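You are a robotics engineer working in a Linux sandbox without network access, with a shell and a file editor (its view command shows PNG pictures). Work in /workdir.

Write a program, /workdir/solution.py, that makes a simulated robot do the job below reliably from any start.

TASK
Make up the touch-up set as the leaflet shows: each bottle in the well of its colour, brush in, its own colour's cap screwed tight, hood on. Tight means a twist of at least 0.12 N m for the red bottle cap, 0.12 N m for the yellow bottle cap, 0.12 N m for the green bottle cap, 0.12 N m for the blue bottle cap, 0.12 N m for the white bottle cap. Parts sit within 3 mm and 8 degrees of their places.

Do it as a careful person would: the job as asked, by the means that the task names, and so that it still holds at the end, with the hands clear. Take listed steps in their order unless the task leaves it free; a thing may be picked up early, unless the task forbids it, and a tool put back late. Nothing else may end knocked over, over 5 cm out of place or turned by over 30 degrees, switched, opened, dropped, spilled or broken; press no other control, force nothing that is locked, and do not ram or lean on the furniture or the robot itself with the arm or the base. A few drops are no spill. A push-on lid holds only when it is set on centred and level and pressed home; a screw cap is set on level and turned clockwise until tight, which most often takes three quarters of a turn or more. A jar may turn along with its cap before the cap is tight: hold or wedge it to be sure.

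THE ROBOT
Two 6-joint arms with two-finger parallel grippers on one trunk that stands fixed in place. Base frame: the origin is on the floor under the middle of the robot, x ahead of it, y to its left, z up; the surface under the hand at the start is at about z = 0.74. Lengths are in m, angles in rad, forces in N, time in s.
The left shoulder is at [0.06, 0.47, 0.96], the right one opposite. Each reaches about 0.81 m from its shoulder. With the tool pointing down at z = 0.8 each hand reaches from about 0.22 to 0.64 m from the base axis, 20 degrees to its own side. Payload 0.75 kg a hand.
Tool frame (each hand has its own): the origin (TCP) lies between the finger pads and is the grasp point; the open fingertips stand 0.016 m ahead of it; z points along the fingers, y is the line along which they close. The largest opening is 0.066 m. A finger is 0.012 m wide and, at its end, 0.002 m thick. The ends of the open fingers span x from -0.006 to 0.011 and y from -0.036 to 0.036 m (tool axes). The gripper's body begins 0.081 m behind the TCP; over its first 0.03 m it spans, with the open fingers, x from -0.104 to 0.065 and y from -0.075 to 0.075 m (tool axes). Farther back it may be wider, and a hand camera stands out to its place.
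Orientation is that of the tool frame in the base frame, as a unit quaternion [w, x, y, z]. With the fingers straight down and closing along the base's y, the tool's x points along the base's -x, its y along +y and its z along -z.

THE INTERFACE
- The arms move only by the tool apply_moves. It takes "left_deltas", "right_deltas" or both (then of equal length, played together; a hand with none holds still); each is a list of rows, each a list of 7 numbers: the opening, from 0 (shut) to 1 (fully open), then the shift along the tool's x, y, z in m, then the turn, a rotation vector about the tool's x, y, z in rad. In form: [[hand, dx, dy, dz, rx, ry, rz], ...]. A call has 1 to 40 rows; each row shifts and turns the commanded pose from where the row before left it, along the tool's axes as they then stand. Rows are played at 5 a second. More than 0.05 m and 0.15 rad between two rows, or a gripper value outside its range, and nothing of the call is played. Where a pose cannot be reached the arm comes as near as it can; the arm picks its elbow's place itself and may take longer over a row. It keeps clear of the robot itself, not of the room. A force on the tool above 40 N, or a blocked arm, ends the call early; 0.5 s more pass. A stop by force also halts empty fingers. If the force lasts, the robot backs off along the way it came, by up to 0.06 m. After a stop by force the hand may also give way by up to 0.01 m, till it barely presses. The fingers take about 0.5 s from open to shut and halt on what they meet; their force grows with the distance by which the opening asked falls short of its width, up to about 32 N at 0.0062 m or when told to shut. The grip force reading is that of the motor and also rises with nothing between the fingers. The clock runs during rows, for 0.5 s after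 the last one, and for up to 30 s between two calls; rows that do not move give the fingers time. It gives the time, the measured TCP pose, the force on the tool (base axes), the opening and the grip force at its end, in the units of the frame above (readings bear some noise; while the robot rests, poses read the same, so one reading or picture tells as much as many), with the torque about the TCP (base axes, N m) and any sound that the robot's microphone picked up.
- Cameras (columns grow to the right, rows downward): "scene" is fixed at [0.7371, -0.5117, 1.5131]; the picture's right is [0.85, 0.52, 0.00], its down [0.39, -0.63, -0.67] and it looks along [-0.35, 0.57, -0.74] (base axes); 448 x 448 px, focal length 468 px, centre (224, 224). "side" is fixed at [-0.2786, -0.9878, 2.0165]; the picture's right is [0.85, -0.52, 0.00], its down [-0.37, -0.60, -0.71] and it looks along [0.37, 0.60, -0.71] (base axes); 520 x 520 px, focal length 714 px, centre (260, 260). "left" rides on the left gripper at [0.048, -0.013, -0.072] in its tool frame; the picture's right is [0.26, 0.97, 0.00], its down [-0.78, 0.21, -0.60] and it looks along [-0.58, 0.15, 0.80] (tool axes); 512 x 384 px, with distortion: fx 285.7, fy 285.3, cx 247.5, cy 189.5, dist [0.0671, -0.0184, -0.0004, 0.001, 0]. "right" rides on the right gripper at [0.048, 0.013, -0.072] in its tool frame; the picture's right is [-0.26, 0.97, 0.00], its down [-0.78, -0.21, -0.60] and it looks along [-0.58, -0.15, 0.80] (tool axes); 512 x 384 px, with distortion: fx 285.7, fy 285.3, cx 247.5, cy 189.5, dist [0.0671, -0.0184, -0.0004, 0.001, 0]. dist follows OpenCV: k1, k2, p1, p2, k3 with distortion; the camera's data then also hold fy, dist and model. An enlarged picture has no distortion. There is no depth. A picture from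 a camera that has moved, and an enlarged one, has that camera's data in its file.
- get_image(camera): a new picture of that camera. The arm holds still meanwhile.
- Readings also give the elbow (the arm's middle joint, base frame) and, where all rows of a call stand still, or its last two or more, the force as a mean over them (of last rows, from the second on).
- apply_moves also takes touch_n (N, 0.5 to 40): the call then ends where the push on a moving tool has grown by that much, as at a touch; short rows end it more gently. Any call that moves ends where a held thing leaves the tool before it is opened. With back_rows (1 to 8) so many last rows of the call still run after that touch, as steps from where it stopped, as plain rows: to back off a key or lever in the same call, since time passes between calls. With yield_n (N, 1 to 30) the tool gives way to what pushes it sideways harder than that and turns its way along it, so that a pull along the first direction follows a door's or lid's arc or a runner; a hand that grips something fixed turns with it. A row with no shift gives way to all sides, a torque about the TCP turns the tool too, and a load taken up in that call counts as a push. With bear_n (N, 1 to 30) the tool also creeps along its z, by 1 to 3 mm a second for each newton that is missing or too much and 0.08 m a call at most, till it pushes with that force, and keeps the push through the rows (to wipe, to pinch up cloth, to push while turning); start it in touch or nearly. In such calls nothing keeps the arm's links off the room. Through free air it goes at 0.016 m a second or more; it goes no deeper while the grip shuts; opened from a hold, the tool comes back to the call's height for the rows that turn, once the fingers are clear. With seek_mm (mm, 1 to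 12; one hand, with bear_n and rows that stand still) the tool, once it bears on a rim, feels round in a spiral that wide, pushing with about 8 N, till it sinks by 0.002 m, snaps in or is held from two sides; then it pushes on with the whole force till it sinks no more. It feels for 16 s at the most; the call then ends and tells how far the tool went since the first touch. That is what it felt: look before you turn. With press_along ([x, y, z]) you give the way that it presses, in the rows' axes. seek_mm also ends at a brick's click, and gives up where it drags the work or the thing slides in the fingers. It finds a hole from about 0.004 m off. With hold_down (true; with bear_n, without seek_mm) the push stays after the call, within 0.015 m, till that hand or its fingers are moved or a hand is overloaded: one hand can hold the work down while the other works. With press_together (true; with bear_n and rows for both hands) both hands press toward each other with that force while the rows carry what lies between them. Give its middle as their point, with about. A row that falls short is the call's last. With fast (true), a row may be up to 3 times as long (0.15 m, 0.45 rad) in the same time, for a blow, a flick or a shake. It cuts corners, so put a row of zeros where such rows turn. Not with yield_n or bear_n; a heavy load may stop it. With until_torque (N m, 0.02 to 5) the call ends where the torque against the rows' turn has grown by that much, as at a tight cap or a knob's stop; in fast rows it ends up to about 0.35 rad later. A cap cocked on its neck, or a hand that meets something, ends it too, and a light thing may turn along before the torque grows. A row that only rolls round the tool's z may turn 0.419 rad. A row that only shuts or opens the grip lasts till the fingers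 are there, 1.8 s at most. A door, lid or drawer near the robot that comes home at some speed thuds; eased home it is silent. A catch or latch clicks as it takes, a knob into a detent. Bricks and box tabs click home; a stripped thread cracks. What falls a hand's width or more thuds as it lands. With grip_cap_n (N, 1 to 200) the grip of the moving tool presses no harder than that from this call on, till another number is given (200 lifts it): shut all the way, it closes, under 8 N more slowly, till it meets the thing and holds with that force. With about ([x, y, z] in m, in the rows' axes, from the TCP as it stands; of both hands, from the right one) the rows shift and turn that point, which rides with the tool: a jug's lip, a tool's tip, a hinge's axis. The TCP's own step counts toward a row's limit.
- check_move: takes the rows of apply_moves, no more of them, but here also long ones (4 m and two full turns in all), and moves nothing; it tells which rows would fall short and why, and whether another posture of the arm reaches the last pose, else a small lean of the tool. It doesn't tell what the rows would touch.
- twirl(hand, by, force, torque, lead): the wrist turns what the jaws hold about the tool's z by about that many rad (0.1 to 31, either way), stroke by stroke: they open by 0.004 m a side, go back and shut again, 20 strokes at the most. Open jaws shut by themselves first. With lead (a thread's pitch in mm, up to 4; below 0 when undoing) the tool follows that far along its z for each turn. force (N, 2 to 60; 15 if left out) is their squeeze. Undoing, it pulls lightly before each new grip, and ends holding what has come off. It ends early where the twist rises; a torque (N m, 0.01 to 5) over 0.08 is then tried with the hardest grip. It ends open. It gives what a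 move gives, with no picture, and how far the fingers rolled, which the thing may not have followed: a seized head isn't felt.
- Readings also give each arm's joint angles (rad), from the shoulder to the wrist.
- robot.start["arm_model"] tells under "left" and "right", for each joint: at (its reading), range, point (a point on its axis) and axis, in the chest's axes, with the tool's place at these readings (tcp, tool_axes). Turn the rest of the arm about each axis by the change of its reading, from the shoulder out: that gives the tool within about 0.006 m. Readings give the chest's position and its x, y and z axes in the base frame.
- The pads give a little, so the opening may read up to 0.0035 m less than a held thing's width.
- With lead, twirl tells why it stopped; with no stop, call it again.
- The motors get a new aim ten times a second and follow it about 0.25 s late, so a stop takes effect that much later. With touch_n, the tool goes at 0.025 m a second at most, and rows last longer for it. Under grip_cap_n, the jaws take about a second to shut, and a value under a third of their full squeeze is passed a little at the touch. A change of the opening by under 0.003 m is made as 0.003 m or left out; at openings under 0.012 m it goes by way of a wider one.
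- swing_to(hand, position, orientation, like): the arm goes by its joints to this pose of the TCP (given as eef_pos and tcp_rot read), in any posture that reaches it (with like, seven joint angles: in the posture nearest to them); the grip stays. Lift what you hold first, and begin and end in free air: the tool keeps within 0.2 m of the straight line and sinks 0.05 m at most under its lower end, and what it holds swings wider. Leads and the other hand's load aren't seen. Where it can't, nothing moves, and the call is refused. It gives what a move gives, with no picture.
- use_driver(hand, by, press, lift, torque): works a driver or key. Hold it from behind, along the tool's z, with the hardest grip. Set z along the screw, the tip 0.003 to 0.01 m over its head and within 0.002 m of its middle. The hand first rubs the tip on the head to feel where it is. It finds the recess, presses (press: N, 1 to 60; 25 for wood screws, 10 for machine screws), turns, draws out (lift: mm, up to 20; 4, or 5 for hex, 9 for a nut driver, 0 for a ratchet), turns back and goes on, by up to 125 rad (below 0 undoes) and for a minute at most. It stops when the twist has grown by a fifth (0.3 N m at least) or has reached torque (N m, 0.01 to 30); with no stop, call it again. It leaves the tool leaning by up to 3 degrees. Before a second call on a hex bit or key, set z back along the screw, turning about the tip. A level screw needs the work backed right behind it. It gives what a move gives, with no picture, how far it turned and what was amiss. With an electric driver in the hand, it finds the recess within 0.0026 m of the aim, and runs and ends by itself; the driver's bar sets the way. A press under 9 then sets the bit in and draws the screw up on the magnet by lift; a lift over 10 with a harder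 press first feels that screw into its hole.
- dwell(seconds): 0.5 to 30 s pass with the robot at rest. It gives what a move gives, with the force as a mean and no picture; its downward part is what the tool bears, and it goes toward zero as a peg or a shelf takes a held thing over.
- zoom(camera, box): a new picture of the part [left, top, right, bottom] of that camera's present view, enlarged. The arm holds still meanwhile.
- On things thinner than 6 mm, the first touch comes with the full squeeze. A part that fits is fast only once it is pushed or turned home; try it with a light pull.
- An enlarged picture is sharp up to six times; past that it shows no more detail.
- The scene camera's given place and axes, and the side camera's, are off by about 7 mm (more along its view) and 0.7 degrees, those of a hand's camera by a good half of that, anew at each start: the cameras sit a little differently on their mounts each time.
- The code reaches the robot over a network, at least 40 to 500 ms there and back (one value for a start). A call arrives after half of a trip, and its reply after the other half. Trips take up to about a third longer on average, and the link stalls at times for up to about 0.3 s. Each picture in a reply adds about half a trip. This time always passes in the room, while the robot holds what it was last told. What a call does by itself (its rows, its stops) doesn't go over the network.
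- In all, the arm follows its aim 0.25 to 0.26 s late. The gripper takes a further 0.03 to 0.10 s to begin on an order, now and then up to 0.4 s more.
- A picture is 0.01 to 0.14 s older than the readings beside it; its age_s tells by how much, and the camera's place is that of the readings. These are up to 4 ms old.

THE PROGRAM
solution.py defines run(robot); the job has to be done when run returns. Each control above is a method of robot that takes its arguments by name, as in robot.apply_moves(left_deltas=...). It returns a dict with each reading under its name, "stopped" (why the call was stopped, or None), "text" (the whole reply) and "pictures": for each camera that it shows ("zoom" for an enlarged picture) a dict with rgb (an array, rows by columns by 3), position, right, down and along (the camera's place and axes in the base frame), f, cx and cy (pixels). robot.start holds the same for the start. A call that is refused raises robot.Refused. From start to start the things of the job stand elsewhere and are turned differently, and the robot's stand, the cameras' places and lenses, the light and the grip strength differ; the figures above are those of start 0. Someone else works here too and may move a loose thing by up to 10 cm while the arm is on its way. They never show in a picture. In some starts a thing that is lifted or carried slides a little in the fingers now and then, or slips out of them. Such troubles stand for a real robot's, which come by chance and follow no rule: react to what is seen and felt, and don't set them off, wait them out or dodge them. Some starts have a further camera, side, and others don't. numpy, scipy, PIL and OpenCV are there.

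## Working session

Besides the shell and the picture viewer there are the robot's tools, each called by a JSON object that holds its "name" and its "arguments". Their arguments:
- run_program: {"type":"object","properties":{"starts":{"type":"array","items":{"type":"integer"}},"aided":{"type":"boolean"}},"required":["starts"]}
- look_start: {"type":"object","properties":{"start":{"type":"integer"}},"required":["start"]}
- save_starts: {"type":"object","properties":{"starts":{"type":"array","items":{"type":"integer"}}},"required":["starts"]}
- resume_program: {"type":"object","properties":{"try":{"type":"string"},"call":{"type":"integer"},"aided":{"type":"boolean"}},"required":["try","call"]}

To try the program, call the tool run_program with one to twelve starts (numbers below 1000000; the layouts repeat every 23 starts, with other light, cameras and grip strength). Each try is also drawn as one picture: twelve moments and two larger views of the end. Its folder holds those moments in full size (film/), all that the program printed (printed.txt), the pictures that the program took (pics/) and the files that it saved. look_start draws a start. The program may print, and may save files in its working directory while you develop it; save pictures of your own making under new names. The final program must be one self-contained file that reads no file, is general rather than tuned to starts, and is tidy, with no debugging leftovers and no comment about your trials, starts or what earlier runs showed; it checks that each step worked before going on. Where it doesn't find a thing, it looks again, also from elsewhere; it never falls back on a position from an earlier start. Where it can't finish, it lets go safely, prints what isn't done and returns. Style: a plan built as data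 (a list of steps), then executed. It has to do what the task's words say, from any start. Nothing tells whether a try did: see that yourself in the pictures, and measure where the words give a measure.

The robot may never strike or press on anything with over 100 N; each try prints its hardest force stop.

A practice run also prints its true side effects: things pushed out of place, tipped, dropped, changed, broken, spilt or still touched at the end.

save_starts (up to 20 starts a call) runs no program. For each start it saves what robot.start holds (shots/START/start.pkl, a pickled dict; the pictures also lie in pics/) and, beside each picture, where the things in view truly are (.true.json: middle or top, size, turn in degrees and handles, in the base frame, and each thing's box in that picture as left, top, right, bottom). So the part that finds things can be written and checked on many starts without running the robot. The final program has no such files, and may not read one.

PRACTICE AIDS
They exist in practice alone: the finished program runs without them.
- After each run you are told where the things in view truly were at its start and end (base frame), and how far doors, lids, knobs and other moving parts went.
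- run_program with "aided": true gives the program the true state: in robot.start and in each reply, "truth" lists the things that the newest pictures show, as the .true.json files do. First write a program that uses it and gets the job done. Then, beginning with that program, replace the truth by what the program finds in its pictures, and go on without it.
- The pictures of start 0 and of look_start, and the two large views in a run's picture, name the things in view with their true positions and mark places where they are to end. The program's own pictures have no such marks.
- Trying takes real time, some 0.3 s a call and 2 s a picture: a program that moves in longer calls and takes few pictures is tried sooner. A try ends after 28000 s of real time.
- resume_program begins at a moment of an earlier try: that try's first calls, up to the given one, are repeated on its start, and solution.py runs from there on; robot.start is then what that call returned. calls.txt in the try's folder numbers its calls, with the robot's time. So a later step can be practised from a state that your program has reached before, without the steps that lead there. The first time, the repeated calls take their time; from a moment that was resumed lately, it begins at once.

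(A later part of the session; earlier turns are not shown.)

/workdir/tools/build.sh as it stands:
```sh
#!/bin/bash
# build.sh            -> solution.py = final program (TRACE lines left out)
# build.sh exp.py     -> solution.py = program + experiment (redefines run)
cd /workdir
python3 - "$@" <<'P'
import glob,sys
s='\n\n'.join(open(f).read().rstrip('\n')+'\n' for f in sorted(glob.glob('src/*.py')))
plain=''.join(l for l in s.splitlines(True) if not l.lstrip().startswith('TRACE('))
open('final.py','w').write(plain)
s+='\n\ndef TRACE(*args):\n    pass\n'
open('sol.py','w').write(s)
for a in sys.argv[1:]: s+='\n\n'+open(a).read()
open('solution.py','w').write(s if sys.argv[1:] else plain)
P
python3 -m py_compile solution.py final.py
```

```bash
cd /workdir; grep "locate\|stroke\|CRASH" runs/047_start321/log.txt | cut -c1-190
```

```text
[432 1013s cpu2] pic 1 locate blue bottle 0.64 63 0.43 [-1.6  0.8 -0.  -0.1 -0.1  0.8] | true-est [ 0.6  5.5 -0. ] yaw -90 tilt 0
[432 1013s cpu3] pic 2 locate blue cap 0.50 186 0.43 [ 1.2  3.8  0.2 -0.  -0.   0. ] | true-est [-0.5  4.6  0.8] yaw 39 tilt 15
[432 1013s cpu3] pic 3 locate blue cap 0.35 192 0.25 [ 3.3 -0.4  0.3  0.   0.   0. ] | true-est [-2.7  8.8  5.7] yaw 39 tilt 15
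[432 1013s cpu4] pic 4 locate blue cap 0.76 199 0.69 [  0.9   3.1   0.9 -14.2   0.4   0. ] | true-est [-0.2  5.3  0.1] yaw 39 tilt 15
[490 1139s cpu23] pic 27 locate white bottle 0.74 54 0.53 [-0.7 -0.4 -0.2 -0.1  0.1 -2.2] | true-est [0.3 5.9 0.2] yaw -90 tilt 0
[490 1139s cpu24] pic 28 locate white cap 0.13 177 0.14 [ 3.9 -0.3  0.   0.   0.   0.1] | true-est [  32.3 -248.8  -64.1] yaw -145 tilt 0
[490 1139s cpu24] pic 29 locate white cap 0.19 184 0.16 [-5.3  0.8 -0.2 -0.   0.  -0. ] | true-est [  41.5 -249.9  -58.8] yaw -145 tilt 0
[490 1139s cpu25] pic 30 locate white cap 0.27 179 0.27 [-8.4  6.2 -4.4 -5.5 -4.   0.1] | true-est [  44.6 -255.3  -59.6] yaw -145 tilt 0
[490 1139s cpu25] pic 31 locate brush 0.59 63 0.37 [-0.1  0.3  0.2  0.   0.   0. ] | true-est [-0.7  5.6  0.6] yaw 160 tilt 0
[497 1156s cpu25] pic 32 locate yellow bottle 0.93 56 0.92 [-0.4  0.2  0.3 -0.1 -0.  -0.1] | true-est [-0.7  5.4 -0.3] yaw -89 tilt 0
[497 1156s cpu26] pic 33 locate yellow cap 0.16 192 0.14 [-7.4  1.9 -0.3 -0.   0.  -0.1] | true-est [  21.7 -258.6  -63.8] yaw -20 tilt 0
[497 1156s cpu26] pic 34 locate yellow cap 0.20 145 0.20 [-5.3 -2.7 -0.2 -0.   0.  -0. ] | true-est [  19.6 -254.   -58.8] yaw -20 tilt 0
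[497 1156s cpu27] pic 35 locate yellow cap 0.27 176 0.27 [-7.7 -3.4 -2.8  2.4 -6.5 -0. ] | true-est [  21.9 -253.2  -61.2] yaw -20 tilt 0
[497 1156s cpu27] pic 36 locate brush 0.94 65 0.87 [-1.2  0.4  0.4 -0.   0.   0.2] | true-est [-1.5  5.9  0.3] yaw 0 tilt 0
[503 1170s cpu27] pic 37 locate red bottle 0.83 56 0.79 [-0.  -0.4 -0.3  0.1  0.  -0.4] | true-est [-1.4  5.9  0.2] yaw -91 tilt 0
[503 1170s cpu27] pic 38 locate red cap 0.13 196 0.14 [-1.7  1.4 -0.  -0.   0.  -0. ] | true-est [-186.8 -173.4  -64. ] yaw -36 tilt 0
[503 1170s cpu28] pic 39 locate red cap 0.18 196 0.16 [-4.4  0.2 -0.2 -0.  -0.  -0. ] | true-est [-184.  -172.2  -58.8] yaw -36 tilt 0
[503 1170s cpu29] pic 40 locate red cap 0.17 181 0.16 [-6.2  4.9 -2.6 -2.7 -4.9  0.1] | true-est [-182.2 -176.9  -61.4] yaw -36 tilt 0
[503 1170s cpu29] pic 41 locate brush 0.63 103 0.57 [ 1.3  1.5  0.3 -0.  -0.   0.1] | true-est [-2.7  5.5  0.4] yaw 83 tilt 0
[510 1189s cpu29] pic 42 locate green bottle 0.82 58 0.77 [-0.   0.3  0.4 -0.  -0.   0.5] | true-est [-0.9  5.2 -0.4] yaw -88 tilt 0
[510 1189s cpu29] pic 43 locate green cap 0.26 200 0.18 [-2.5  1.1 -0.4 -0.   0.  -0.1] | true-est [ 1.7  4.1 -4.7] yaw -119 tilt 0
[510 1189s cpu30] pic 44 locate green cap 0.76 199 0.68 [ 0.1 -0.2  0.2 -0.1 -0.  -0.1] | true-est [-1.   5.4 -0.2] yaw -119 tilt 0
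[517 1206s cpu31] pic 45 locate hood 0.30 306 0.13 [ 2.8  0.2 28.1  0.2 -0.  -0.3] | true-est [ 81.3   4.3 -40.1] yaw -90 tilt 0
[517 1206s cpu32] pic 46 locate hood 0.42 202 0.31 [-36.7 -11.6  -1.1   0.    0.   -2.2] | true-est [120.8  16.2 -10.9] yaw -90 tilt 0
[519 1211s cpu33] pic 47 locate blue cap 0.47 106 0.25 [ 1.5  1.8  0.1 -0.  -0.  -0.2] | true-est [-0.8  6.6  0.9] yaw 39 tilt 15
[519 1211s cpu33] strokes left 10 tilt 38
[522 1217s cpu33] stroke 68 of 67.5 from 0 None w 24.3 T [ 0.04 -0.17  0.11] F [-10.9   5.1   8.2] h 5.0
[526 1226s cpu33] stroke 68 of 67.5 from 0 None w 24.6 T [ 0.06 -0.01  0.1 ] F [-7.   3.1  8.6] h 4.6
[530 1236s cpu33] stroke 68 of 67.5 from 0 None w 24.6 T [ 0.03 -0.06  0.09] F [-10.    4.5   7.9] h 4.1
[534 1245s cpu33] stroke 68 of 67.5 from 0 None w 24.6 T [ 0.01 -0.2   0.08] F [-9.6  4.1  7.8] h 3.7
[538 1254s cpu33] stroke 68 of 67.5 from 0 None w 24.1 T [ 0.04 -0.05  0.14] F [-5.5  1.8  6.8] h 3.2
[542 1263s cpu33] stroke 68 of 67.5 from 0 None w 24.6 T [-0.03 -0.23  0.11] F [-9.3  4.8  7.4] h 2.8
[546 1272s cpu33] stroke 68 of 67.5 from 0 None w 24.8 T [-0.02 -0.22  0.11] F [-9.7  4.6  7.3] h 2.3
[550 1282s cpu33] stroke 68 of 67.5 from 0 None w 24.4 T [ 0.03 -0.15  0.11] F [-9.7  4.8  8.2] h 1.9
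[554 1291s cpu33] stroke 68 of 67.5 from 0 None w 24.4 T [-0.15 -0.29  0.12] F [-7.7  3.5  5.5] h 1.4
[558 1300s cpu33] stroke 68 of 67.5 from 0 None w 24.4 T [ 0.02 -0.13  0.13] F [-10.3   4.1   8.3] h 0.9
[562 1309s cpu33] stroke 68 of 67.5 from 0 None w 24.8 T [ 0.12 -0.17  0.13] F [-11.3   5.7   8.6] h 0.5
[566 1319s cpu33] stroke 49 of 67.5 from 0 stopped in row 9 (left hand): the torque w 24.8 T [ 0.16  0.23 -0.17] F [ 9.2 -5.7  3. ] h 0.0
[572 1329s cpu33] stroke -3 of 67.5 from 6 stopped in row 8 (left hand): the torque w 24.4 T [ 0.05  0.26 -0.08] F [ 9.1 -6.3  4.2] h 0.0
[578 1338s cpu33] stroke -7 of 60.0 from 3 stopped in row 4 (left hand): the torque w 24.8 T [-0.14 -0.02 -0.24] F [-10.5   9.6  -0.5] h 0.1
[583 1344s cpu33] stroke 15 of 37.5 from 0 stopped in row 3 (left hand): the torque w 24.4 T [-0.22 -0.18 -0.01] F [-8.   6.9 -1. ] h 0.1
[589 1351s cpu33] pic 48 locate blue cap 0.44 106 0.38 [-4.8  4.3 -1.7  0.1 -0.1 -0.1] | true-est [ 4.5  1.1 -3.3] yaw -31 tilt 0
[589 1351s cpu34] pic 49 locate blue cap 0.98 74 0.97 [ 0.3  0.2 -0.5 -0.1 -0.1  0.1] | true-est [-0.6  5.2  0.5] yaw -31 tilt 0
```

```bash
cd /workdir; python3 - <<'P'
def sub(p,*pairs):
    s=open(p).read()
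    for a,b in pairs:
        assert a in s,(p,a); s=s.replace(a,b)
    open(p,'w').write(s)
P
awk 'length>140' final.py; cp -r src /tmp/src_048; tools/build.sh tools/trace.py
```

```text
    return np.array([frame(rot, (*(core - rot[:, 2] * CORES[kind] * MM)[:2], ground_under(tray, core) + height * MM)) for rot, height in rots])
    guesses = [spin(unit(np.cross(thing.axis, Z)) * rock * DEG, carry(thing.pose, core * MM * Z)) @ thing.pose for rock in (0, 8, -8)[:1 + 2 * rocks]]
        poses = [shift(way * share + 0.003 * Z) @ start for share in (0.25, 0.6, 1)] + [shift(way + Z * z) @ start for z in (0.014, 0.027, 0.04)]
FEELERS = np.array([(0, 0, 0), (0, 0, 0), (0, 2, 0), (0, -2, 0), (2, 0, 0), (-2, 0, 0), (3, 3, 0), (-3, -3, 0), (3, -3, 0), (-3, 3, 0)]) * MM
```

{"name": "run_program", "arguments": {"starts": [331,332,333,334,335,336,337,338,339,340,341,342], "aided": false}}

```text
start 331: the program ran to its end; ended at 1483 s after 746 calls; force stops 0; side effects: none; picture: runs/048_start331/film.png
truly, at the start (base frame, m): red touch-up bottle middle [0.519, 0.298, 0.78], turned -37.0 degrees; brush insert middle [0.326, -0.037, 0.76], turned -68.0 degrees; yellow touch-up bottle middle [0.322, 0.447, 0.755], turned -74.0 degrees; brush insert middle [0.542, -0.171, 0.76], turned 9.0 degrees; green touch-up bottle middle [0.296, 0.313, 0.78], turned -175.0 degrees; brush insert middle [0.573, 0.198, 0.76], turned -111.0 degrees; blue touch-up bottle middle [0.33, 0.083, 0.78], turned -116.0 degrees; brush insert middle [0.31, 0.266, 0.76], turned 19.0 degrees; white touch-up bottle middle [0.438, 0.209, 0.78], turned 76.0 degrees; brush insert middle [0.337, 0.173, 0.76], turned -44.0 degrees; clear hood middle [0.57, 0.03, 0.801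], turned -90.0 degrees; red bottle cap middle [0.341, -0.206, 0.765], turned 109.0 degrees; yellow bottle cap middle [0.552, -0.257, 0.765], turned 55.0 degrees; green bottle cap middle [0.428, -0.23, 0.765], turned -34.0 degrees; blue bottle cap middle [0.527, -0.211, 0.765], turned -166.0 degrees; white bottle cap middle [0.417, -0.119, 0.765], turned 112.0 degrees
truly, at the end (base frame, m): red touch-up bottle middle [0.485, 0.129, 0.792], turned -91.0 degrees; brush insert middle [0.483, 0.079, 0.806], turned 77.0 degrees; yellow touch-up bottle middle [0.485, 0.079, 0.792], turned -91.0 degrees; brush insert middle [0.485, 0.128, 0.806], turned 68.0 degrees; green touch-up bottle middle [0.485, 0.029, 0.792], turned -91.0 degrees; brush insert middle [0.486, -0.07, 0.806], turned -172.0 degrees; blue touch-up bottle middle [0.484, -0.021, 0.792], turned -91.0 degrees; brush insert middle [0.485, -0.021, 0.806], turned 64.0 degrees; white touch-up bottle middle [0.485, -0.071, 0.792], turned -88.0 degrees; brush insert middle [0.485, 0.03, 0.806], turned 0.0 degrees; clear hood middle [0.485, 0.028, 0.813], turned -90.0 degrees; red bottle cap middle [0.485, 0.129, 0.824], turned 84.0 degrees; yellow bottle cap middle [0.485, 0.079, 0.824], turned -40.0 degrees; green bottle cap middle [0.485, 0.029, 0.824], turned 79.0 degrees; blue bottle cap middle [0.484, -0.021, 0.824], turned 148.0 degrees; white bottle cap middle [0.485, -0.071, 0.824], turned 9.0 degrees
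green bottle into its well: the left arm stopped: stopped in row 4 (left hand): the held thing left the tool; the commanded pose is now the measured one
All done.

start 332: the program ran to its end; ended at 1332 s after 659 calls; force stops 0; side effects: none; picture: runs/048_start332/film.png
truly, at the start (base frame, m): red touch-up bottle middle [0.292, 0.109, 0.78], turned -14.0 degrees; brush insert middle [0.36, -0.208, 0.76], turned -165.0 degrees; yellow touch-up bottle middle [0.321, 0.162, 0.78], turned -117.0 degrees; brush insert middle [0.393, 0.285, 0.76], turned 131.0 degrees; green touch-up bottle middle [0.306, 0.309, 0.78], turned -75.0 degrees; brush insert middle [0.459, -0.243, 0.76], turned -35.0 degrees; blue touch-up bottle middle [0.395, 0.358, 0.78], turned 118.0 degrees; brush insert middle [0.316, 0.237, 0.76], turned -95.0 degrees; white touch-up bottle middle [0.422, 0.136, 0.78], turned 80.0 degrees; brush insert middle [0.559, 0.209, 0.76], turned 29.0 degrees; clear hood middle [0.57, 0.03, 0.801], turned -90.0 degrees; red bottle cap middle [0.395, -0.158, 0.765], turned 1.0 degrees; yellow bottle cap middle [0.45, -0.284, 0.765], turned 101.0 degrees; green bottle cap middle [0.336, 0.029, 0.765], turned -136.0 degrees; blue bottle cap middle [0.323, -0.278, 0.765], turned -180.0 degrees; white bottle cap middle [0.53, -0.206, 0.765], turned -77.0 degrees
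truly, at the end (base frame, m): red touch-up bottle middle [0.484, 0.129, 0.792], turned -88.0 degrees; brush insert middle [0.483, -0.022, 0.806], turned 106.0 degrees; yellow touch-up bottle middle [0.483, 0.079, 0.792], turned -90.0 degrees; brush insert middle [0.484, 0.028, 0.806], turned 26.0 degrees; green touch-up bottle middle [0.483, 0.028, 0.792], turned -90.0 degrees; brush insert middle [0.483, 0.129, 0.806], turned 36.0 degrees; blue touch-up bottle middle [0.483, -0.021, 0.792], turned -90.0 degrees; brush insert middle [0.482, 0.078, 0.806], turned 47.0 degrees; white touch-up bottle middle [0.484, -0.071, 0.792], turned -90.0 degrees; brush insert middle [0.483, -0.072, 0.806], turned 74.0 degrees; clear hood middle [0.484, 0.028, 0.813], turned -90.0 degrees; red bottle cap middle [0.484, 0.129, 0.824], turned -31.0 degrees; yellow bottle cap middle [0.483, 0.079, 0.824], turned -53.0 degrees; green bottle cap middle [0.483, 0.028, 0.824], turned 131.0 degrees; blue bottle cap middle [0.483, -0.021, 0.824], turned -170.0 degrees; white bottle cap middle [0.484, -0.071, 0.824], turned -128.0 degrees
All done.

start 333: the program ran to its end; ended at 1950 s after 881 calls; force stops 0; side effects: none; picture: runs/048_start333/film.png
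truly, at the start (base frame, m): red touch-up bottle middle [0.519, 0.224, 0.78], turned -41.0 degrees; brush insert middle [0.323, 0.414, 0.767], turned -165.0 degrees; yellow touch-up bottle middle [0.465, 0.22, 0.78], turned 10.0 degrees; brush insert middle [0.523, 0.331, 0.76], turned -155.0 degrees; green touch-up bottle middle [0.541, 0.378, 0.78], turned -128.0 degrees; brush insert middle [0.427, 0.361, 0.76], turned -95.0 degrees; blue touch-up bottle middle [0.417, 0.008, 0.78], turned -100.0 degrees; brush insert middle [0.318, -0.199, 0.76], turned -73.0 degrees; white touch-up bottle middle [0.467, 0.265, 0.78], turned -91.0 degrees; brush insert middle [0.308, 0.254, 0.76], turned 24.0 degrees; clear hood middle [0.57, 0.03, 0.801], turned -90.0 degrees; red bottle cap middle [0.533, -0.313, 0.765], turned 71.0 degrees; yellow bottle cap middle [0.56, -0.138, 0.765], turned -50.0 degrees; green bottle cap middle [0.579, -0.227, 0.765], turned -62.0 degrees; blue bottle cap middle [0.415, -0.315, 0.765], turned -76.0 degrees; white bottle cap middle [0.351, 0.033, 0.765], turned -141.0 degrees
truly, at the end (base frame, m): red touch-up bottle middle [0.485, 0.129, 0.792], turned -90.0 degrees; brush insert middle [0.485, 0.128, 0.806], turned -91.0 degrees; yellow touch-up bottle middle [0.484, 0.079, 0.792], turned -90.0 degrees; brush insert middle [0.485, 0.027, 0.806], turned 11.0 degrees; green touch-up bottle middle [0.485, 0.029, 0.792], turned -89.0 degrees; brush insert middle [0.483, 0.079, 0.806], turned 60.0 degrees; blue touch-up bottle middle [0.485, -0.021, 0.792], turned -89.0 degrees; brush insert middle [0.486, -0.071, 0.806], turned 98.0 degrees; white touch-up bottle middle [0.485, -0.071, 0.792], turned -89.0 degrees; brush insert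 middle [0.486, -0.021, 0.806], turned 102.0 degrees; clear hood middle [0.485, 0.029, 0.813], turned -90.0 degrees; red bottle cap middle [0.485, 0.129, 0.824], turned -26.0 degrees; yellow bottle cap middle [0.484, 0.079, 0.824], turned -130.0 degrees; green bottle cap middle [0.485, 0.029, 0.824], turned 153.0 degrees; blue bottle cap middle [0.485, -0.021, 0.824], turned -71.0 degrees; white bottle cap middle [0.485, -0.071, 0.824], turned -89.0 degrees
red cap screwed tight: the red cap is not where it was
a brush into the red bottle: found no brush
All done.

start 334: the program ran to its end; ended at 1686 s after 826 calls; force stops 0; side effects: none; picture: runs/048_start334/film.png
truly, at the start (base frame, m): red touch-up bottle middle [0.294, 0.139, 0.78], turned 94.0 degrees; brush insert middle [0.424, -0.093, 0.76], turned -141.0 degrees; yellow touch-up bottle middle [0.518, 0.334, 0.78], turned 105.0 degrees; brush insert middle [0.558, 0.265, 0.76], turned 174.0 degrees; green touch-up bottle middle [0.462, 0.293, 0.78], turned 40.0 degrees; brush insert middle [0.344, 0.216, 0.76], turned -172.0 degrees; blue touch-up bottle middle [0.386, 0.201, 0.78], turned -1.0 degrees; brush insert middle [0.293, 0.306, 0.76], turned 156.0 degrees; white touch-up bottle middle [0.34, 0.324, 0.78], turned 46.0 degrees; brush insert middle [0.52, -0.304, 0.76], turned 167.0 degrees; clear hood middle [0.57, 0.03, 0.801], turned -90.0 degrees; red bottle cap middle [0.314, -0.013, 0.765], turned -74.0 degrees; yellow bottle cap middle [0.304, 0.044, 0.765], turned 149.0 degrees; green bottle cap middle [0.326, -0.304, 0.765], turned -106.0 degrees; blue bottle cap middle [0.298, -0.159, 0.765], turned -156.0 degrees; white bottle cap middle [0.38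, -0.362, 0.753], turned -179.0 degrees
truly, at the end (base frame, m): red touch-up bottle middle [0.485, 0.131, 0.792], turned -90.0 degrees; brush insert middle [0.486, 0.131, 0.806], turned 117.0 degrees; yellow touch-up bottle middle [0.485, 0.081, 0.792], turned -90.0 degrees; brush insert middle [0.486, -0.019, 0.806], turned 82.0 degrees; green touch-up bottle middle [0.484, 0.031, 0.792], turned -90.0 degrees; brush insert middle [0.485, 0.029, 0.806], turned 97.0 degrees; blue touch-up bottle middle [0.484, -0.019, 0.792], turned -90.0 degrees; brush insert middle [0.485, 0.08, 0.806], turned 84.0 degrees; white touch-up bottle middle [0.484, -0.07, 0.792], turned -91.0 degrees; clear hood middle [0.485, 0.031, 0.813], turned -90.0 degrees; red bottle cap middle [0.485, 0.131, 0.824], turned -143.0 degrees; yellow bottle cap middle [0.485, 0.081, 0.824], turned 99.0 degrees; green bottle cap middle [0.484, 0.031, 0.824], turned -2.0 degrees; blue bottle cap middle [0.484, -0.019, 0.824], turned 178.0 degrees; white bottle cap middle [0.484, -0.07, 0.824], turned -57.0 degrees
white cap screwed tight: the white cap is not where it was
white cap screwed tight: the white cap is not where it was
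white cap screwed tight: lost the grip on the white cap
All done.

start 335: the program ran to its end; ended at 1378 s after 622 calls; force stops 0; side effects: none; picture: runs/048_start335/film.png
truly, at the start (base frame, m): red touch-up bottle middle [0.295, 0.092, 0.78], turned -169.0 degrees; brush insert middle [0.296, -0.102, 0.76], turned 94.0 degrees; yellow touch-up bottle middle [0.413, 0.386, 0.78], turned -56.0 degrees; brush insert middle [0.291, 0.261, 0.76], turned 131.0 degrees; green touch-up bottle middle [0.583, 0.303, 0.78], turned -154.0 degrees; brush insert middle [0.311, 0.038, 0.76], turned 27.0 degrees; blue touch-up bottle middle [0.348, 0.334, 0.78], turned -112.0 degrees; brush insert middle [0.39, -0.106, 0.76], turned -23.0 degrees; white touch-up bottle middle [0.478, 0.293, 0.78], turned 81.0 degrees; brush insert middle [0.353, 0.002, 0.76], turned 86.0 degrees; clear hood middle [0.57, 0.03, 0.801], turned -90.0 degrees; red bottle cap middle [0.514, -0.286, 0.765], turned 171.0 degrees; yellow bottle cap middle [0.427, -0.351, 0.753], turned -5.0 degrees; green bottle cap middle [0.331, -0.223, 0.765], turned 52.0 degrees; blue bottle cap middle [0.563, -0.26, 0.765], turned 10.0 degrees; white bottle cap middle [0.42, 0.155, 0.765], turned -61.0 degrees
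truly, at the end (base frame, m): red touch-up bottle middle [0.485, 0.129, 0.792], turned -90.0 degrees; brush insert middle [0.483, 0.079, 0.806], turned 55.0 degrees; yellow touch-up bottle middle [0.484, 0.079, 0.792], turned -90.0 degrees; brush insert middle [0.485, 0.029, 0.806], turned 26.0 degrees; green touch-up bottle middle [0.485, 0.029, 0.792], turned -90.0 degrees; brush insert middle [0.485, -0.07, 0.806], turned 152.0 degrees; blue touch-up bottle middle [0.485, -0.021, 0.792], turned -90.0 degrees; white touch-up bottle middle [0.484, -0.071, 0.792], turned -89.0 degrees; brush insert middle [0.486, 0.129, 0.806], turned 51.0 degrees; clear hood middle [0.485, 0.028, 0.813], turned -90.0 degrees; red bottle cap middle [0.485, 0.129, 0.824], turned 72.0 degrees; yellow bottle cap middle [0.484, 0.079, 0.824], turned 49.0 degrees; green bottle cap middle [0.485, 0.029, 0.824], turned 152.0 degrees; blue bottle cap middle [0.485, -0.021, 0.824], turned -72.0 degrees; white bottle cap middle [0.484, -0.071, 0.824], turned -119.0 degrees
All done.

start 336: the program ran to its end; ended at 1689 s after 730 calls; force stops 0; side effects: none; picture: runs/048_start336/film.png
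truly, at the start (base frame, m): red touch-up bottle middle [0.361, 0.207, 0.78], turned 153.0 degrees; brush insert middle [0.424, -0.107, 0.76], turned 47.0 degrees; yellow touch-up bottle middle [0.567, 0.246, 0.78], turned 45.0 degrees; brush insert middle [0.354, -0.25, 0.76], turned -164.0 degrees; green touch-up bottle middle [0.317, 0.294, 0.78], turned -157.0 degrees; brush insert middle [0.345, -0.184, 0.76], turned 142.0 degrees; blue touch-up bottle middle [0.482, 0.255, 0.78], turned -104.0 degrees; brush insert middle [0.306, -0.23, 0.76], turned 157.0 degrees; white touch-up bottle middle [0.352, 0.123, 0.78], turned 78.0 degrees; brush insert middle [0.408, 0.172, 0.76], turned -107.0 degrees; clear hood middle [0.57, 0.03, 0.801], turned -90.0 degrees; red bottle cap middle [0.494, -0.314, 0.765], turned 96.0 degrees; yellow bottle cap middle [0.416, -0.359, 0.753], turned 178.0 degrees; green bottle cap middle [0.349, -0.129, 0.765], turned -52.0 degrees; blue bottle cap middle [0.3, -0.009, 0.765], turned 105.0 degrees; white bottle cap middle [0.311, 0.045, 0.765], turned -81.0 degrees
truly, at the end (base frame, m): red touch-up bottle middle [0.484, 0.13, 0.792], turned -89.0 degrees; brush insert middle [0.483, 0.078, 0.806], turned 68.0 degrees; yellow touch-up bottle middle [0.484, 0.079, 0.792], turned -90.0 degrees; brush insert middle [0.483, -0.02, 0.806], turned 175.0 degrees; green touch-up bottle middle [0.484, 0.03, 0.792], turned -90.0 degrees; brush insert middle [0.483, 0.13, 0.806], turned 74.0 degrees; blue touch-up bottle middle [0.484, -0.02, 0.792], turned -90.0 degrees; brush insert middle [0.483, -0.07, 0.806], turned 121.0 degrees; white touch-up bottle middle [0.484, -0.07, 0.792], turned -90.0 degrees; brush insert middle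 [0.484, 0.03, 0.806], turned 123.0 degrees; clear hood middle [0.485, 0.029, 0.813], turned -90.0 degrees; red bottle cap middle [0.484, 0.13, 0.824], turned -16.0 degrees; yellow bottle cap middle [0.484, 0.079, 0.824], turned -161.0 degrees; green bottle cap middle [0.484, 0.03, 0.824], turned 35.0 degrees; blue bottle cap middle [0.484, -0.02, 0.824], turned 13.0 degrees; white bottle cap middle [0.484, -0.07, 0.824], turned -161.0 degrees
red bottle into its well: the red bottle is not in its place
All done.

start 337: the program ran to its end; ended at 1454 s after 761 calls; force stops 0; side effects: none; picture: runs/048_start337/film.png
truly, at the start (base frame, m): red touch-up bottle middle [0.38, 0.388, 0.78], turned -65.0 degrees; brush insert middle [0.35, 0.284, 0.76], turned 88.0 degrees; yellow touch-up bottle middle [0.403, 0.336, 0.78], turned -83.0 degrees; brush insert middle [0.637, 0.288, 0.76], turned 161.0 degrees; green touch-up bottle middle [0.603, 0.346, 0.78], turned -96.0 degrees; brush insert middle [0.467, -0.034, 0.76], turned -152.0 degrees; blue touch-up bottle middle [0.611, 0.465, 0.78], turned 135.0 degrees; brush insert middle [0.525, -0.044, 0.76], turned 40.0 degrees; white touch-up bottle middle [0.47, 0.263, 0.78], turned -1.0 degrees; brush insert middle [0.356, -0.193, 0.76], turned -81.0 degrees; clear hood middle [0.545, -0.204, 0.801], turned 179.0 degrees; red bottle cap middle [0.538, -0.12, 0.765], turned -179.0 degrees; yellow bottle cap middle [0.59, -0.136, 0.765], turned 150.0 degrees; green bottle cap middle [0.45, -0.103, 0.765], turned 141.0 degrees; blue bottle cap middle [0.575, -0.077, 0.765], turned 145.0 degrees; white bottle cap middle [0.351, -0.152, 0.765], turned -112.0 degrees
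truly, at the end (base frame, m): red touch-up bottle middle [0.535, 0.231, 0.792], turned -89.0 degrees; brush insert middle [0.534, 0.131, 0.806], turned -15.0 degrees; yellow touch-up bottle middle [0.535, 0.18, 0.792], turned -90.0 degrees; brush insert middle [0.535, 0.181, 0.806], turned 91.0 degrees; green touch-up bottle middle [0.535, 0.131, 0.792], turned -90.0 degrees; brush insert middle [0.533, 0.031, 0.806], turned 84.0 degrees; blue touch-up bottle middle [0.534, 0.081, 0.792], turned -90.0 degrees; brush insert middle [0.536, 0.23, 0.806], turned 17.0 degrees; white touch-up bottle middle [0.534, 0.031, 0.792], turned -90.0 degrees; brush insert middle [0.534, 0.082, 0.806], turned 160.0 degrees; clear hood middle [0.535, 0.131, 0.813], turned 90.0 degrees; red bottle cap middle [0.535, 0.231, 0.824], turned -163.0 degrees; yellow bottle cap middle [0.535, 0.18, 0.824], turned -121.0 degrees; green bottle cap middle [0.535, 0.131, 0.824], turned 16.0 degrees; blue bottle cap middle [0.534, 0.08, 0.824], turned 154.0 degrees; white bottle cap middle [0.534, 0.031, 0.824], turned -1.0 degrees
blue bottle into its well: the left arm stopped: stopped in row 4 (left hand): the held thing left the tool; the commanded pose is now the measured one
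All done.

start 338: the program ran to its end; ended at 1341 s after 661 calls; force stops 0; side effects: none; picture: runs/048_start338/film.png
truly, at the start (base frame, m): red touch-up bottle middle [0.501, 0.376, 0.78], turned 119.0 degrees; brush insert middle [0.436, -0.182, 0.76], turned 18.0 degrees; yellow touch-up bottle middle [0.376, 0.323, 0.78], turned -70.0 degrees; brush insert middle [0.309, 0.323, 0.76], turned -58.0 degrees; green touch-up bottle middle [0.476, 0.272, 0.78], turned 77.0 degrees; brush insert middle [0.363, -0.083, 0.76], turned 32.0 degrees; blue touch-up bottle middle [0.348, 0.115, 0.78], turned -90.0 degrees; brush insert middle [0.43, -0.295, 0.76], turned 167.0 degrees; white touch-up bottle middle [0.303, 0.175, 0.78], turned 141.0 degrees; brush insert middle [0.568, -0.126, 0.76], turned -102.0 degrees; clear hood middle [0.57, 0.03, 0.801], turned -90.0 degrees; red bottle cap middle [0.467, -0.239, 0.765], turned 40.0 degrees; yellow bottle cap middle [0.553, -0.282, 0.765], turned 79.0 degrees; green bottle cap middle [0.33, 0.02, 0.765], turned 1.0 degrees; blue bottle cap middle [0.339, -0.283, 0.765], turned 112.0 degrees; white bottle cap middle [0.322, -0.171, 0.765], turned -162.0 degrees
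truly, at the end (base frame, m): red touch-up bottle middle [0.485, 0.13, 0.792], turned -88.0 degrees; brush insert middle [0.486, 0.079, 0.806], turned 130.0 degrees; yellow touch-up bottle middle [0.485, 0.08, 0.792], turned -88.0 degrees; brush insert middle [0.485, -0.069, 0.806], turned 84.0 degrees; green touch-up bottle middle [0.485, 0.03, 0.792], turned -90.0 degrees; brush insert middle [0.486, 0.03, 0.806], turned 94.0 degrees; blue touch-up bottle middle [0.485, -0.019, 0.792], turned -90.0 degrees; brush insert middle [0.484, -0.02, 0.806], turned -161.0 degrees; white touch-up bottle middle [0.485, -0.069, 0.792], turned -90.0 degrees; brush insert middle [0.486, 0.131, 0.806], turned 132.0 degrees; clear hood middle [0.486, 0.03, 0.813], turned -90.0 degrees; red bottle cap middle [0.485, 0.13, 0.824], turned 9.0 degrees; yellow bottle cap middle [0.485, 0.08, 0.824], turned 160.0 degrees; green bottle cap middle [0.485, 0.03, 0.824], turned -98.0 degrees; blue bottle cap middle [0.485, -0.019, 0.824], turned 122.0 degrees; white bottle cap middle [0.485, -0.069, 0.824], turned 125.0 degrees
All done.

start 339: the program ran to its end; ended at 1449 s after 652 calls; force stops 0; side effects: none; picture: runs/048_start339/film.png
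truly, at the start (base frame, m): red touch-up bottle middle [0.334, 0.033, 0.78], turned 26.0 degrees; brush insert middle [0.353, 0.155, 0.76], turned 14.0 degrees; yellow touch-up bottle middle [0.439, 0.443, 0.755], turned 169.0 degrees; brush insert middle [0.43, -0.145, 0.76], turned 113.0 degrees; green touch-up bottle middle [0.466, 0.34, 0.78], turned 169.0 degrees; brush insert middle [0.516, 0.297, 0.76], turned 11.0 degrees; blue touch-up bottle middle [0.537, 0.238, 0.78], turned 37.0 degrees; brush insert middle [0.345, -0.013, 0.76], turned -113.0 degrees; white touch-up bottle middle [0.402, 0.162, 0.78], turned -108.0 degrees; brush insert middle [0.287, 0.24, 0.755], turned -63.0 degrees; clear hood middle [0.57, 0.03, 0.801], turned -90.0 degrees; red bottle cap middle [0.334, -0.142, 0.765], turned 45.0 degrees; yellow bottle cap middle [0.297, -0.059, 0.765], turned 41.0 degrees; green bottle cap middle [0.367, -0.298, 0.765], turned 175.0 degrees; blue bottle cap middle [0.403, -0.233, 0.765], turned 21.0 degrees; white bottle cap middle [0.528, -0.215, 0.765], turned -172.0 degrees
truly, at the end (base frame, m): red touch-up bottle middle [0.484, 0.13, 0.792], turned -90.0 degrees; brush insert middle [0.486, 0.13, 0.806], turned 65.0 degrees; yellow touch-up bottle middle [0.483, 0.081, 0.792], turned -89.0 degrees; brush insert middle [0.483, 0.081, 0.806], turned 84.0 degrees; green touch-up bottle middle [0.484, 0.031, 0.792], turned -90.0 degrees; brush insert middle [0.485, -0.019, 0.806], turned 71.0 degrees; blue touch-up bottle middle [0.484, -0.019, 0.792], turned -88.0 degrees; brush insert middle [0.484, 0.031, 0.806], turned 120.0 degrees; white touch-up bottle middle [0.484, -0.069, 0.792], turned -89.0 degrees; brush insert middle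 [0.484, -0.07, 0.806], turned 135.0 degrees; clear hood middle [0.484, 0.031, 0.813], turned -90.0 degrees; red bottle cap middle [0.484, 0.13, 0.824], turned 128.0 degrees; yellow bottle cap middle [0.483, 0.081, 0.824], turned -7.0 degrees; green bottle cap middle [0.484, 0.031, 0.824], turned -15.0 degrees; blue bottle cap middle [0.484, -0.019, 0.824], turned -78.0 degrees; white bottle cap middle [0.484, -0.069, 0.824], turned 146.0 degrees
All done.

start 340: the program ran to its end; ended at 1365 s after 645 calls; force stops 0; side effects: none; picture: runs/048_start340/film.png
truly, at the start (base frame, m): red touch-up bottle middle [0.355, 0.191, 0.78], turned -169.0 degrees; brush insert middle [0.369, 0.261, 0.76], turned -35.0 degrees; yellow touch-up bottle middle [0.307, 0.26, 0.78], turned 165.0 degrees; brush insert middle [0.304, 0.095, 0.76], turned 57.0 degrees; green touch-up bottle middle [0.347, 0.001, 0.78], turned 99.0 degrees; brush insert middle [0.502, -0.177, 0.76], turned -109.0 degrees; blue touch-up bottle middle [0.527, 0.371, 0.78], turned 172.0 degrees; brush insert middle [0.579, 0.218, 0.76], turned 99.0 degrees; white touch-up bottle middle [0.512, 0.299, 0.78], turned 70.0 degrees; brush insert middle [0.56, -0.217, 0.76], turned -131.0 degrees; clear hood middle [0.57, 0.03, 0.801], turned -90.0 degrees; red bottle cap middle [0.378, -0.137, 0.765], turned -7.0 degrees; yellow bottle cap middle [0.421, -0.254, 0.765], turned -90.0 degrees; green bottle cap middle [0.409, -0.325, 0.765], turned 75.0 degrees; blue bottle cap middle [0.555, -0.311, 0.765], turned 114.0 degrees; white bottle cap middle [0.469, -0.32, 0.765], turned -178.0 degrees
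truly, at the end (base frame, m): red touch-up bottle middle [0.485, 0.13, 0.792], turned -88.0 degrees; brush insert middle [0.485, 0.029, 0.806], turned 10.0 degrees; yellow touch-up bottle middle [0.485, 0.08, 0.792], turned -88.0 degrees; brush insert middle [0.486, -0.069, 0.806], turned 121.0 degrees; green touch-up bottle middle [0.485, 0.03, 0.792], turned -91.0 degrees; blue touch-up bottle middle [0.485, -0.02, 0.792], turned -90.0 degrees; brush insert middle [0.486, 0.13, 0.806], turned 96.0 degrees; white touch-up bottle middle [0.484, -0.069, 0.792], turned -90.0 degrees; clear hood middle [0.485, 0.03, 0.813], turned -90.0 degrees; red bottle cap middle [0.485, 0.13, 0.824], turned -104.0 degrees; yellow bottle cap middle [0.485, 0.08, 0.824], turned 67.0 degrees; green bottle cap middle [0.485, 0.03, 0.824], turned -167.0 degrees; blue bottle cap middle [0.485, -0.02, 0.824], turned 80.0 degrees; white bottle cap middle [0.484, -0.069, 0.824], turned 136.0 degrees
All done.

start 341: the program ran to its end; ended at 1304 s after 668 calls; force stops 0; side effects: none; picture: runs/048_start341/film.png
truly, at the start (base frame, m): red touch-up bottle middle [0.536, 0.231, 0.78], turned -73.0 degrees; brush insert middle [0.471, 0.251, 0.76], turned 162.0 degrees; yellow touch-up bottle middle [0.519, 0.442, 0.755], turned 89.0 degrees; brush insert middle [0.355, -0.013, 0.76], turned 89.0 degrees; green touch-up bottle middle [0.318, 0.192, 0.78], turned 13.0 degrees; brush insert middle [0.342, 0.137, 0.76], turned -107.0 degrees; blue touch-up bottle middle [0.393, 0.369, 0.78], turned 141.0 degrees; brush insert middle [0.369, -0.133, 0.76], turned 44.0 degrees; white touch-up bottle middle [0.447, 0.375, 0.78], turned -147.0 degrees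; brush insert middle [0.431, -0.027, 0.76], turned -159.0 degrees; clear hood middle [0.555, 0.057, 0.801], turned 90.0 degrees; red bottle cap middle [0.559, -0.228, 0.765], turned -147.0 degrees; yellow bottle cap middle [0.551, -0.18, 0.765], turned 142.0 degrees; green bottle cap middle [0.324, -0.089, 0.765], turned 49.0 degrees; blue bottle cap middle [0.352, -0.313, 0.765], turned -108.0 degrees; white bottle cap middle [0.336, -0.255, 0.765], turned -141.0 degrees
truly, at the end (base frame, m): red touch-up bottle middle [0.486, 0.129, 0.792], turned -88.0 degrees; brush insert middle [0.486, 0.031, 0.806], turned 34.0 degrees; yellow touch-up bottle middle [0.486, 0.079, 0.792], turned -90.0 degrees; brush insert middle [0.485, -0.071, 0.806], turned 95.0 degrees; green touch-up bottle middle [0.486, 0.029, 0.792], turned -88.0 degrees; brush insert middle [0.486, 0.08, 0.806], turned 102.0 degrees; blue touch-up bottle middle [0.486, -0.021, 0.792], turned -90.0 degrees; brush insert middle [0.485, -0.02, 0.806], turned 151.0 degrees; white touch-up bottle middle [0.485, -0.071, 0.792], turned -90.0 degrees; brush insert middle [0.487, 0.129, 0.806], turned 40.0 degrees; clear hood middle [0.485, 0.03, 0.813], turned 90.0 degrees; red bottle cap middle [0.486, 0.129, 0.824], turned -151.0 degrees; yellow bottle cap middle [0.486, 0.079, 0.824], turned 58.0 degrees; green bottle cap middle [0.486, 0.029, 0.824], turned 4.0 degrees; blue bottle cap middle [0.486, -0.021, 0.824], turned 132.0 degrees; white bottle cap middle [0.485, -0.071, 0.824], turned 113.0 degrees
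All done.

start 342: the program ran to its end; ended at 1809 s after 988 calls; force stops 0; side effects: none; picture: runs/048_start342/film.png
truly, at the start (base frame, m): red touch-up bottle middle [0.566, 0.341, 0.78], turned 147.0 degrees; brush insert middle [0.318, 0.265, 0.76], turned -21.0 degrees; yellow touch-up bottle middle [0.563, 0.207, 0.78], turned 63.0 degrees; brush insert middle [0.311, 0.352, 0.76], turned -32.0 degrees; green touch-up bottle middle [0.362, 0.241, 0.78], turned 57.0 degrees; brush insert middle [0.453, -0.154, 0.76], turned -113.0 degrees; blue touch-up bottle middle [0.363, 0.353, 0.78], turned -15.0 degrees; brush insert middle [0.461, -0.253, 0.76], turned 89.0 degrees; white touch-up bottle middle [0.451, 0.228, 0.78], turned -10.0 degrees; brush insert middle [0.512, 0.237, 0.76], turned 39.0 degrees; clear hood middle [0.57, 0.03, 0.801], turned -90.0 degrees; red bottle cap middle [0.305, -0.202, 0.765], turned -116.0 degrees; yellow bottle cap middle [0.334, -0.258, 0.765], turned -124.0 degrees; green bottle cap middle [0.429, -0.075, 0.765], turned -15.0 degrees; blue bottle cap middle [0.327, -0.002, 0.765], turned -56.0 degrees; white bottle cap middle [0.525, -0.2, 0.765], turned -145.0 degrees
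truly, at the end (base frame, m): red touch-up bottle middle [0.483, 0.131, 0.792], turned -88.0 degrees; brush insert middle [0.483, 0.031, 0.806], turned 43.0 degrees; yellow touch-up bottle middle [0.484, 0.081, 0.792], turned -91.0 degrees; brush insert middle [0.484, 0.08, 0.806], turned 24.0 degrees; green touch-up bottle middle [0.484, 0.031, 0.792], turned -90.0 degrees; blue touch-up bottle middle [0.484, -0.019, 0.792], turned -90.0 degrees; brush insert middle [0.484, -0.068, 0.806], turned 62.0 degrees; white touch-up bottle middle [0.484, -0.069, 0.792], turned -90.0 degrees; brush insert middle [0.483, 0.132, 0.806], turned 89.0 degrees; clear hood middle [0.484, 0.031, 0.813], turned -90.0 degrees; red bottle cap middle [0.483, 0.131, 0.824], turned -85.0 degrees; yellow bottle cap middle [0.484, 0.081, 0.824], turned 33.0 degrees; green bottle cap middle [0.484, 0.031, 0.824], turned -169.0 degrees; blue bottle cap middle [0.484, -0.019, 0.824], turned -112.0 degrees; white bottle cap middle [0.484, -0.069, 0.824], turned 167.0 degrees
green cap screwed tight: the green cap is not where it was
yellow cap screwed tight: the yellow cap would not go in
red cap screwed tight: the red cap would not go in
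All done.
```

```bash
cd /workdir; for s in 333; do echo == $s; awk '/step red cap/{f=1} f' runs/048_start$s/log.txt | grep -v "tray 0\.\|steer\|^\[[0-9 ]*s cpu[0-9]*\]     " | cut -c1-170 | head -80; done
```

```text
== 333
[610 1324s cpu170] step red cap screwed tight
[610 1324s cpu170] plan red cap 19.9 right w26 tilt45>45 to [0.482 0.127 0.829] checks 4
[612 1331s cpu171] pic 132 locate red cap 0.01 74 0.04 [ 0.8  0.7 -0.   0.  -0.   0. ] | untold
[614 1334s cpu172] pic 133 locate red cap 0.13 74 0.05 [ 7.  32.6 -0.2 -0.   0.   1.5] | untold
[614 1334s cpu172] TROUBLE red cap screwed tight: the red cap is not where it was
[622 1354s cpu172] pic 134 locate red bottle 0.57 48 0.45 [ 1.9 -1.1  0.2  0.   0.  -1.1] | untold
[622 1354s cpu172] pic 135 locate red cap 0.19 168 0.18 [-4.5 -7.5 -0.2  0.  -0.   0. ] | untold
[622 1354s cpu173] pic 136 locate red cap 0.18 176 0.17 [-7.1 -1.5 -0.2  0.  -0.   0.1] | untold
[622 1354s cpu173] pic 137 locate red cap 0.28 161 0.29 [-8.4 -8.3 -0.4  4.5 -9.7 -0.1] | untold
[622 1354s cpu174] pic 138 locate brush 0.55 86 0.40 [-2.  -1.2 -0.  -0.  -0.  -0. ] | untold
[657 1428s cpu181] pic 155 tray 1.00 13 1.00
[665 1445s cpu182] pic 159 fixed 0.62 49
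[666 1445s cpu183] pic 160 fixed 0.78 156
[669 1445s cpu188] find red cap 1.02
[669 1445s cpu189] find dark hood 1.00
[669 1445s cpu195] find white brush 0.45
[742 1599s cpu224] find white brush 0.45
[742 1599s cpu248] find white brush 0.45
[742 1599s cpu271] find white brush 0.45
[742 1599s cpu271] orient red cap [nan 0.5] after 0
[742 1599s cpu271] survey tray [481.1  28.1 782. ] 0.1 missing [('brush', 'white')]
[742 1599s cpu271] step a brush into the red bottle
[742 1599s cpu271] TROUBLE a brush into the red bottle: found no brush
[749 1646s cpu271] pic 185 locate red bottle 0.75 47 0.67 [-1.3  0.   0.4 -0.   0.1  1.6] | untold
[749 1646s cpu272] pic 186 locate red cap 0.17 178 0.17 [-4.7  1.2 -0.1 -0.  -0.  -0.1] | untold
[749 1646s cpu272] pic 187 locate red cap 0.14 122 0.13 [-3.2 -0.4 -0.1  0.  -0.   0. ] | untold
[749 1646s cpu273] pic 188 locate red cap 0.28 169 0.22 [-2.9 -5.9 -1.7  3.6  3.2  0. ] | untold
[749 1646s cpu273] pic 189 locate brush 0.72 74 0.52 [ 1.3 -2.   0.8  0.   0.   0.2] | untold
[784 1721s cpu282] pic 206 tray 1.00 12 1.00
[792 1739s cpu283] pic 210 fixed 0.78 159
[795 1739s cpu288] find red cap 1.02
[795 1739s cpu289] find dark hood 1.01
[795 1739s cpu289] orient red cap [nan 0.4] after 0
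[795 1739s cpu289] survey tray [481.2  28.1 782. ] 0.09 missing []
[795 1739s cpu289] step a brush into the red bottle
[795 1739s cpu289] step red cap screwed tight
[795 1739s cpu289] plan red cap 19.8 right w26 tilt45>45 to [0.48  0.128 0.829] checks 4
[797 1752s cpu290] pic 211 locate red cap 0.82 73 0.70 [ 0.3 -1.6 -1.5 -0.1  0.  -2.7] | untold
[799 1756s cpu290] trim grip [-1.2 -0.8 -2.1]
[800 1757s cpu290] at grip [ 0.2  0.7  1.1 -0.1  0.1  0. ]
[801 1758s cpu290] take red cap width 24.4 of 26.0 open 42
[804 1764s cpu290] pic 212 load red cap 0.89 84 1 [-0.9  0.6  1.6 -0.2 -0.2  0.1] | untold
[806 1764s cpu290] pic 214 locate red bottle 0.00 0 0.00 [0. 0. 0. 0. 0. 0.] | untold
[809 1770s cpu290] cap [0.8 0.8 3.5]
[810 1775s cpu290] cap [-0.2 -0.3  0.1]
[810 1775s cpu290] cap [-0.2 -0.3  0.1]
[813 1779s cpu290] pic 215 locate red cap 0.98 108 0.98 [ 0.7 -0.1 -1.1  0.1  0.1  0.6] | untold
[816 1789s cpu291] pic 216 locate red cap 0.76 90 0.69 [-0.2 -0.4  0.6 -0.  -0.   0. ] | untold
[816 1789s cpu291] strokes left 28 tilt 0
[819 1802s cpu291] stroke 203 of 202.5 from 0 None w 24.4 T [0.09 0.06 0.03] F [ 5.8 -4.   2.4] h 4.5
[823 1820s cpu291] stroke 202 of 202.5 from 0 None w 24.6 T [0.09 0.11 0.05] F [ 8.9 -6.3  1.9] h 3.2
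[827 1837s cpu291] stroke 202 of 202.5 from 0 None w 24.6 T [-0.05 -0.04  0.06] F [ 6.4 -2.6  0.2] h 1.8
[831 1853s cpu291] stroke 183 of 202.5 from 0 stopped in row 27 (left hand): the torqu w 24.4 T [-0.15 -0.06  0.01] F [0.5 0.1 1.3] h 0.5
[837 1866s cpu291] stroke -7 of 82.5 from 6 stopped in row 7 (left hand): the torque w 24.6 T [ 0.02  0.11 -0.06] F [ 0.9 -2.5  2. ] h 0.0
[843 1875s cpu291] stroke 7 of 60.0 from 3 stopped in row 6 (left hand): the torque w 23.9 T [-0.02  0.1  -0.03] F [ 2.3 -1.2  2.1] h 0.1
[848 1882s cpu291] stroke 5 of 37.5 from 0 stopped in row 4 (left hand): the torque w 23.9 T [0.08 0.14 0.01] F [ 4.8 -3.1 -0.2] h 0.0
[854 1889s cpu291] pic 217 locate red cap 0.54 90 0.41 [ 1.  -2.3 -0.  -0.  -0.   0.2] | untold
[854 1889s cpu291] pic 218 locate red cap 0.89 61 0.85 [ 0.9 -0.3 -0.1 -0.   0.   0.1] | untold
[854 1889s cpu291] step hood on
[854 1889s cpu292] plan hood 13.2 left w50 tilt38>37 to [0.481 0.028 0.813] checks 4
[858 1900s cpu292] pic 220 locate hood 1.00 112 1.00 [ 0.7 -0.4 -0.3  0.  -0.1  0.1] | untold
[860 1904s cpu292] at grip [ 0.   0.3  0.8  0.3 -0.1  0.2]
[861 1906s cpu292] take hood width 49.5 of 50.0 open 66
[880 1944s cpu294] pic 222 locate hood 0.88 320 0.43 [ 1.4  0.2 -1.5  0.4 -0.1 -0. ] | untold
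[881 1950s cpu294] END rss 409
```

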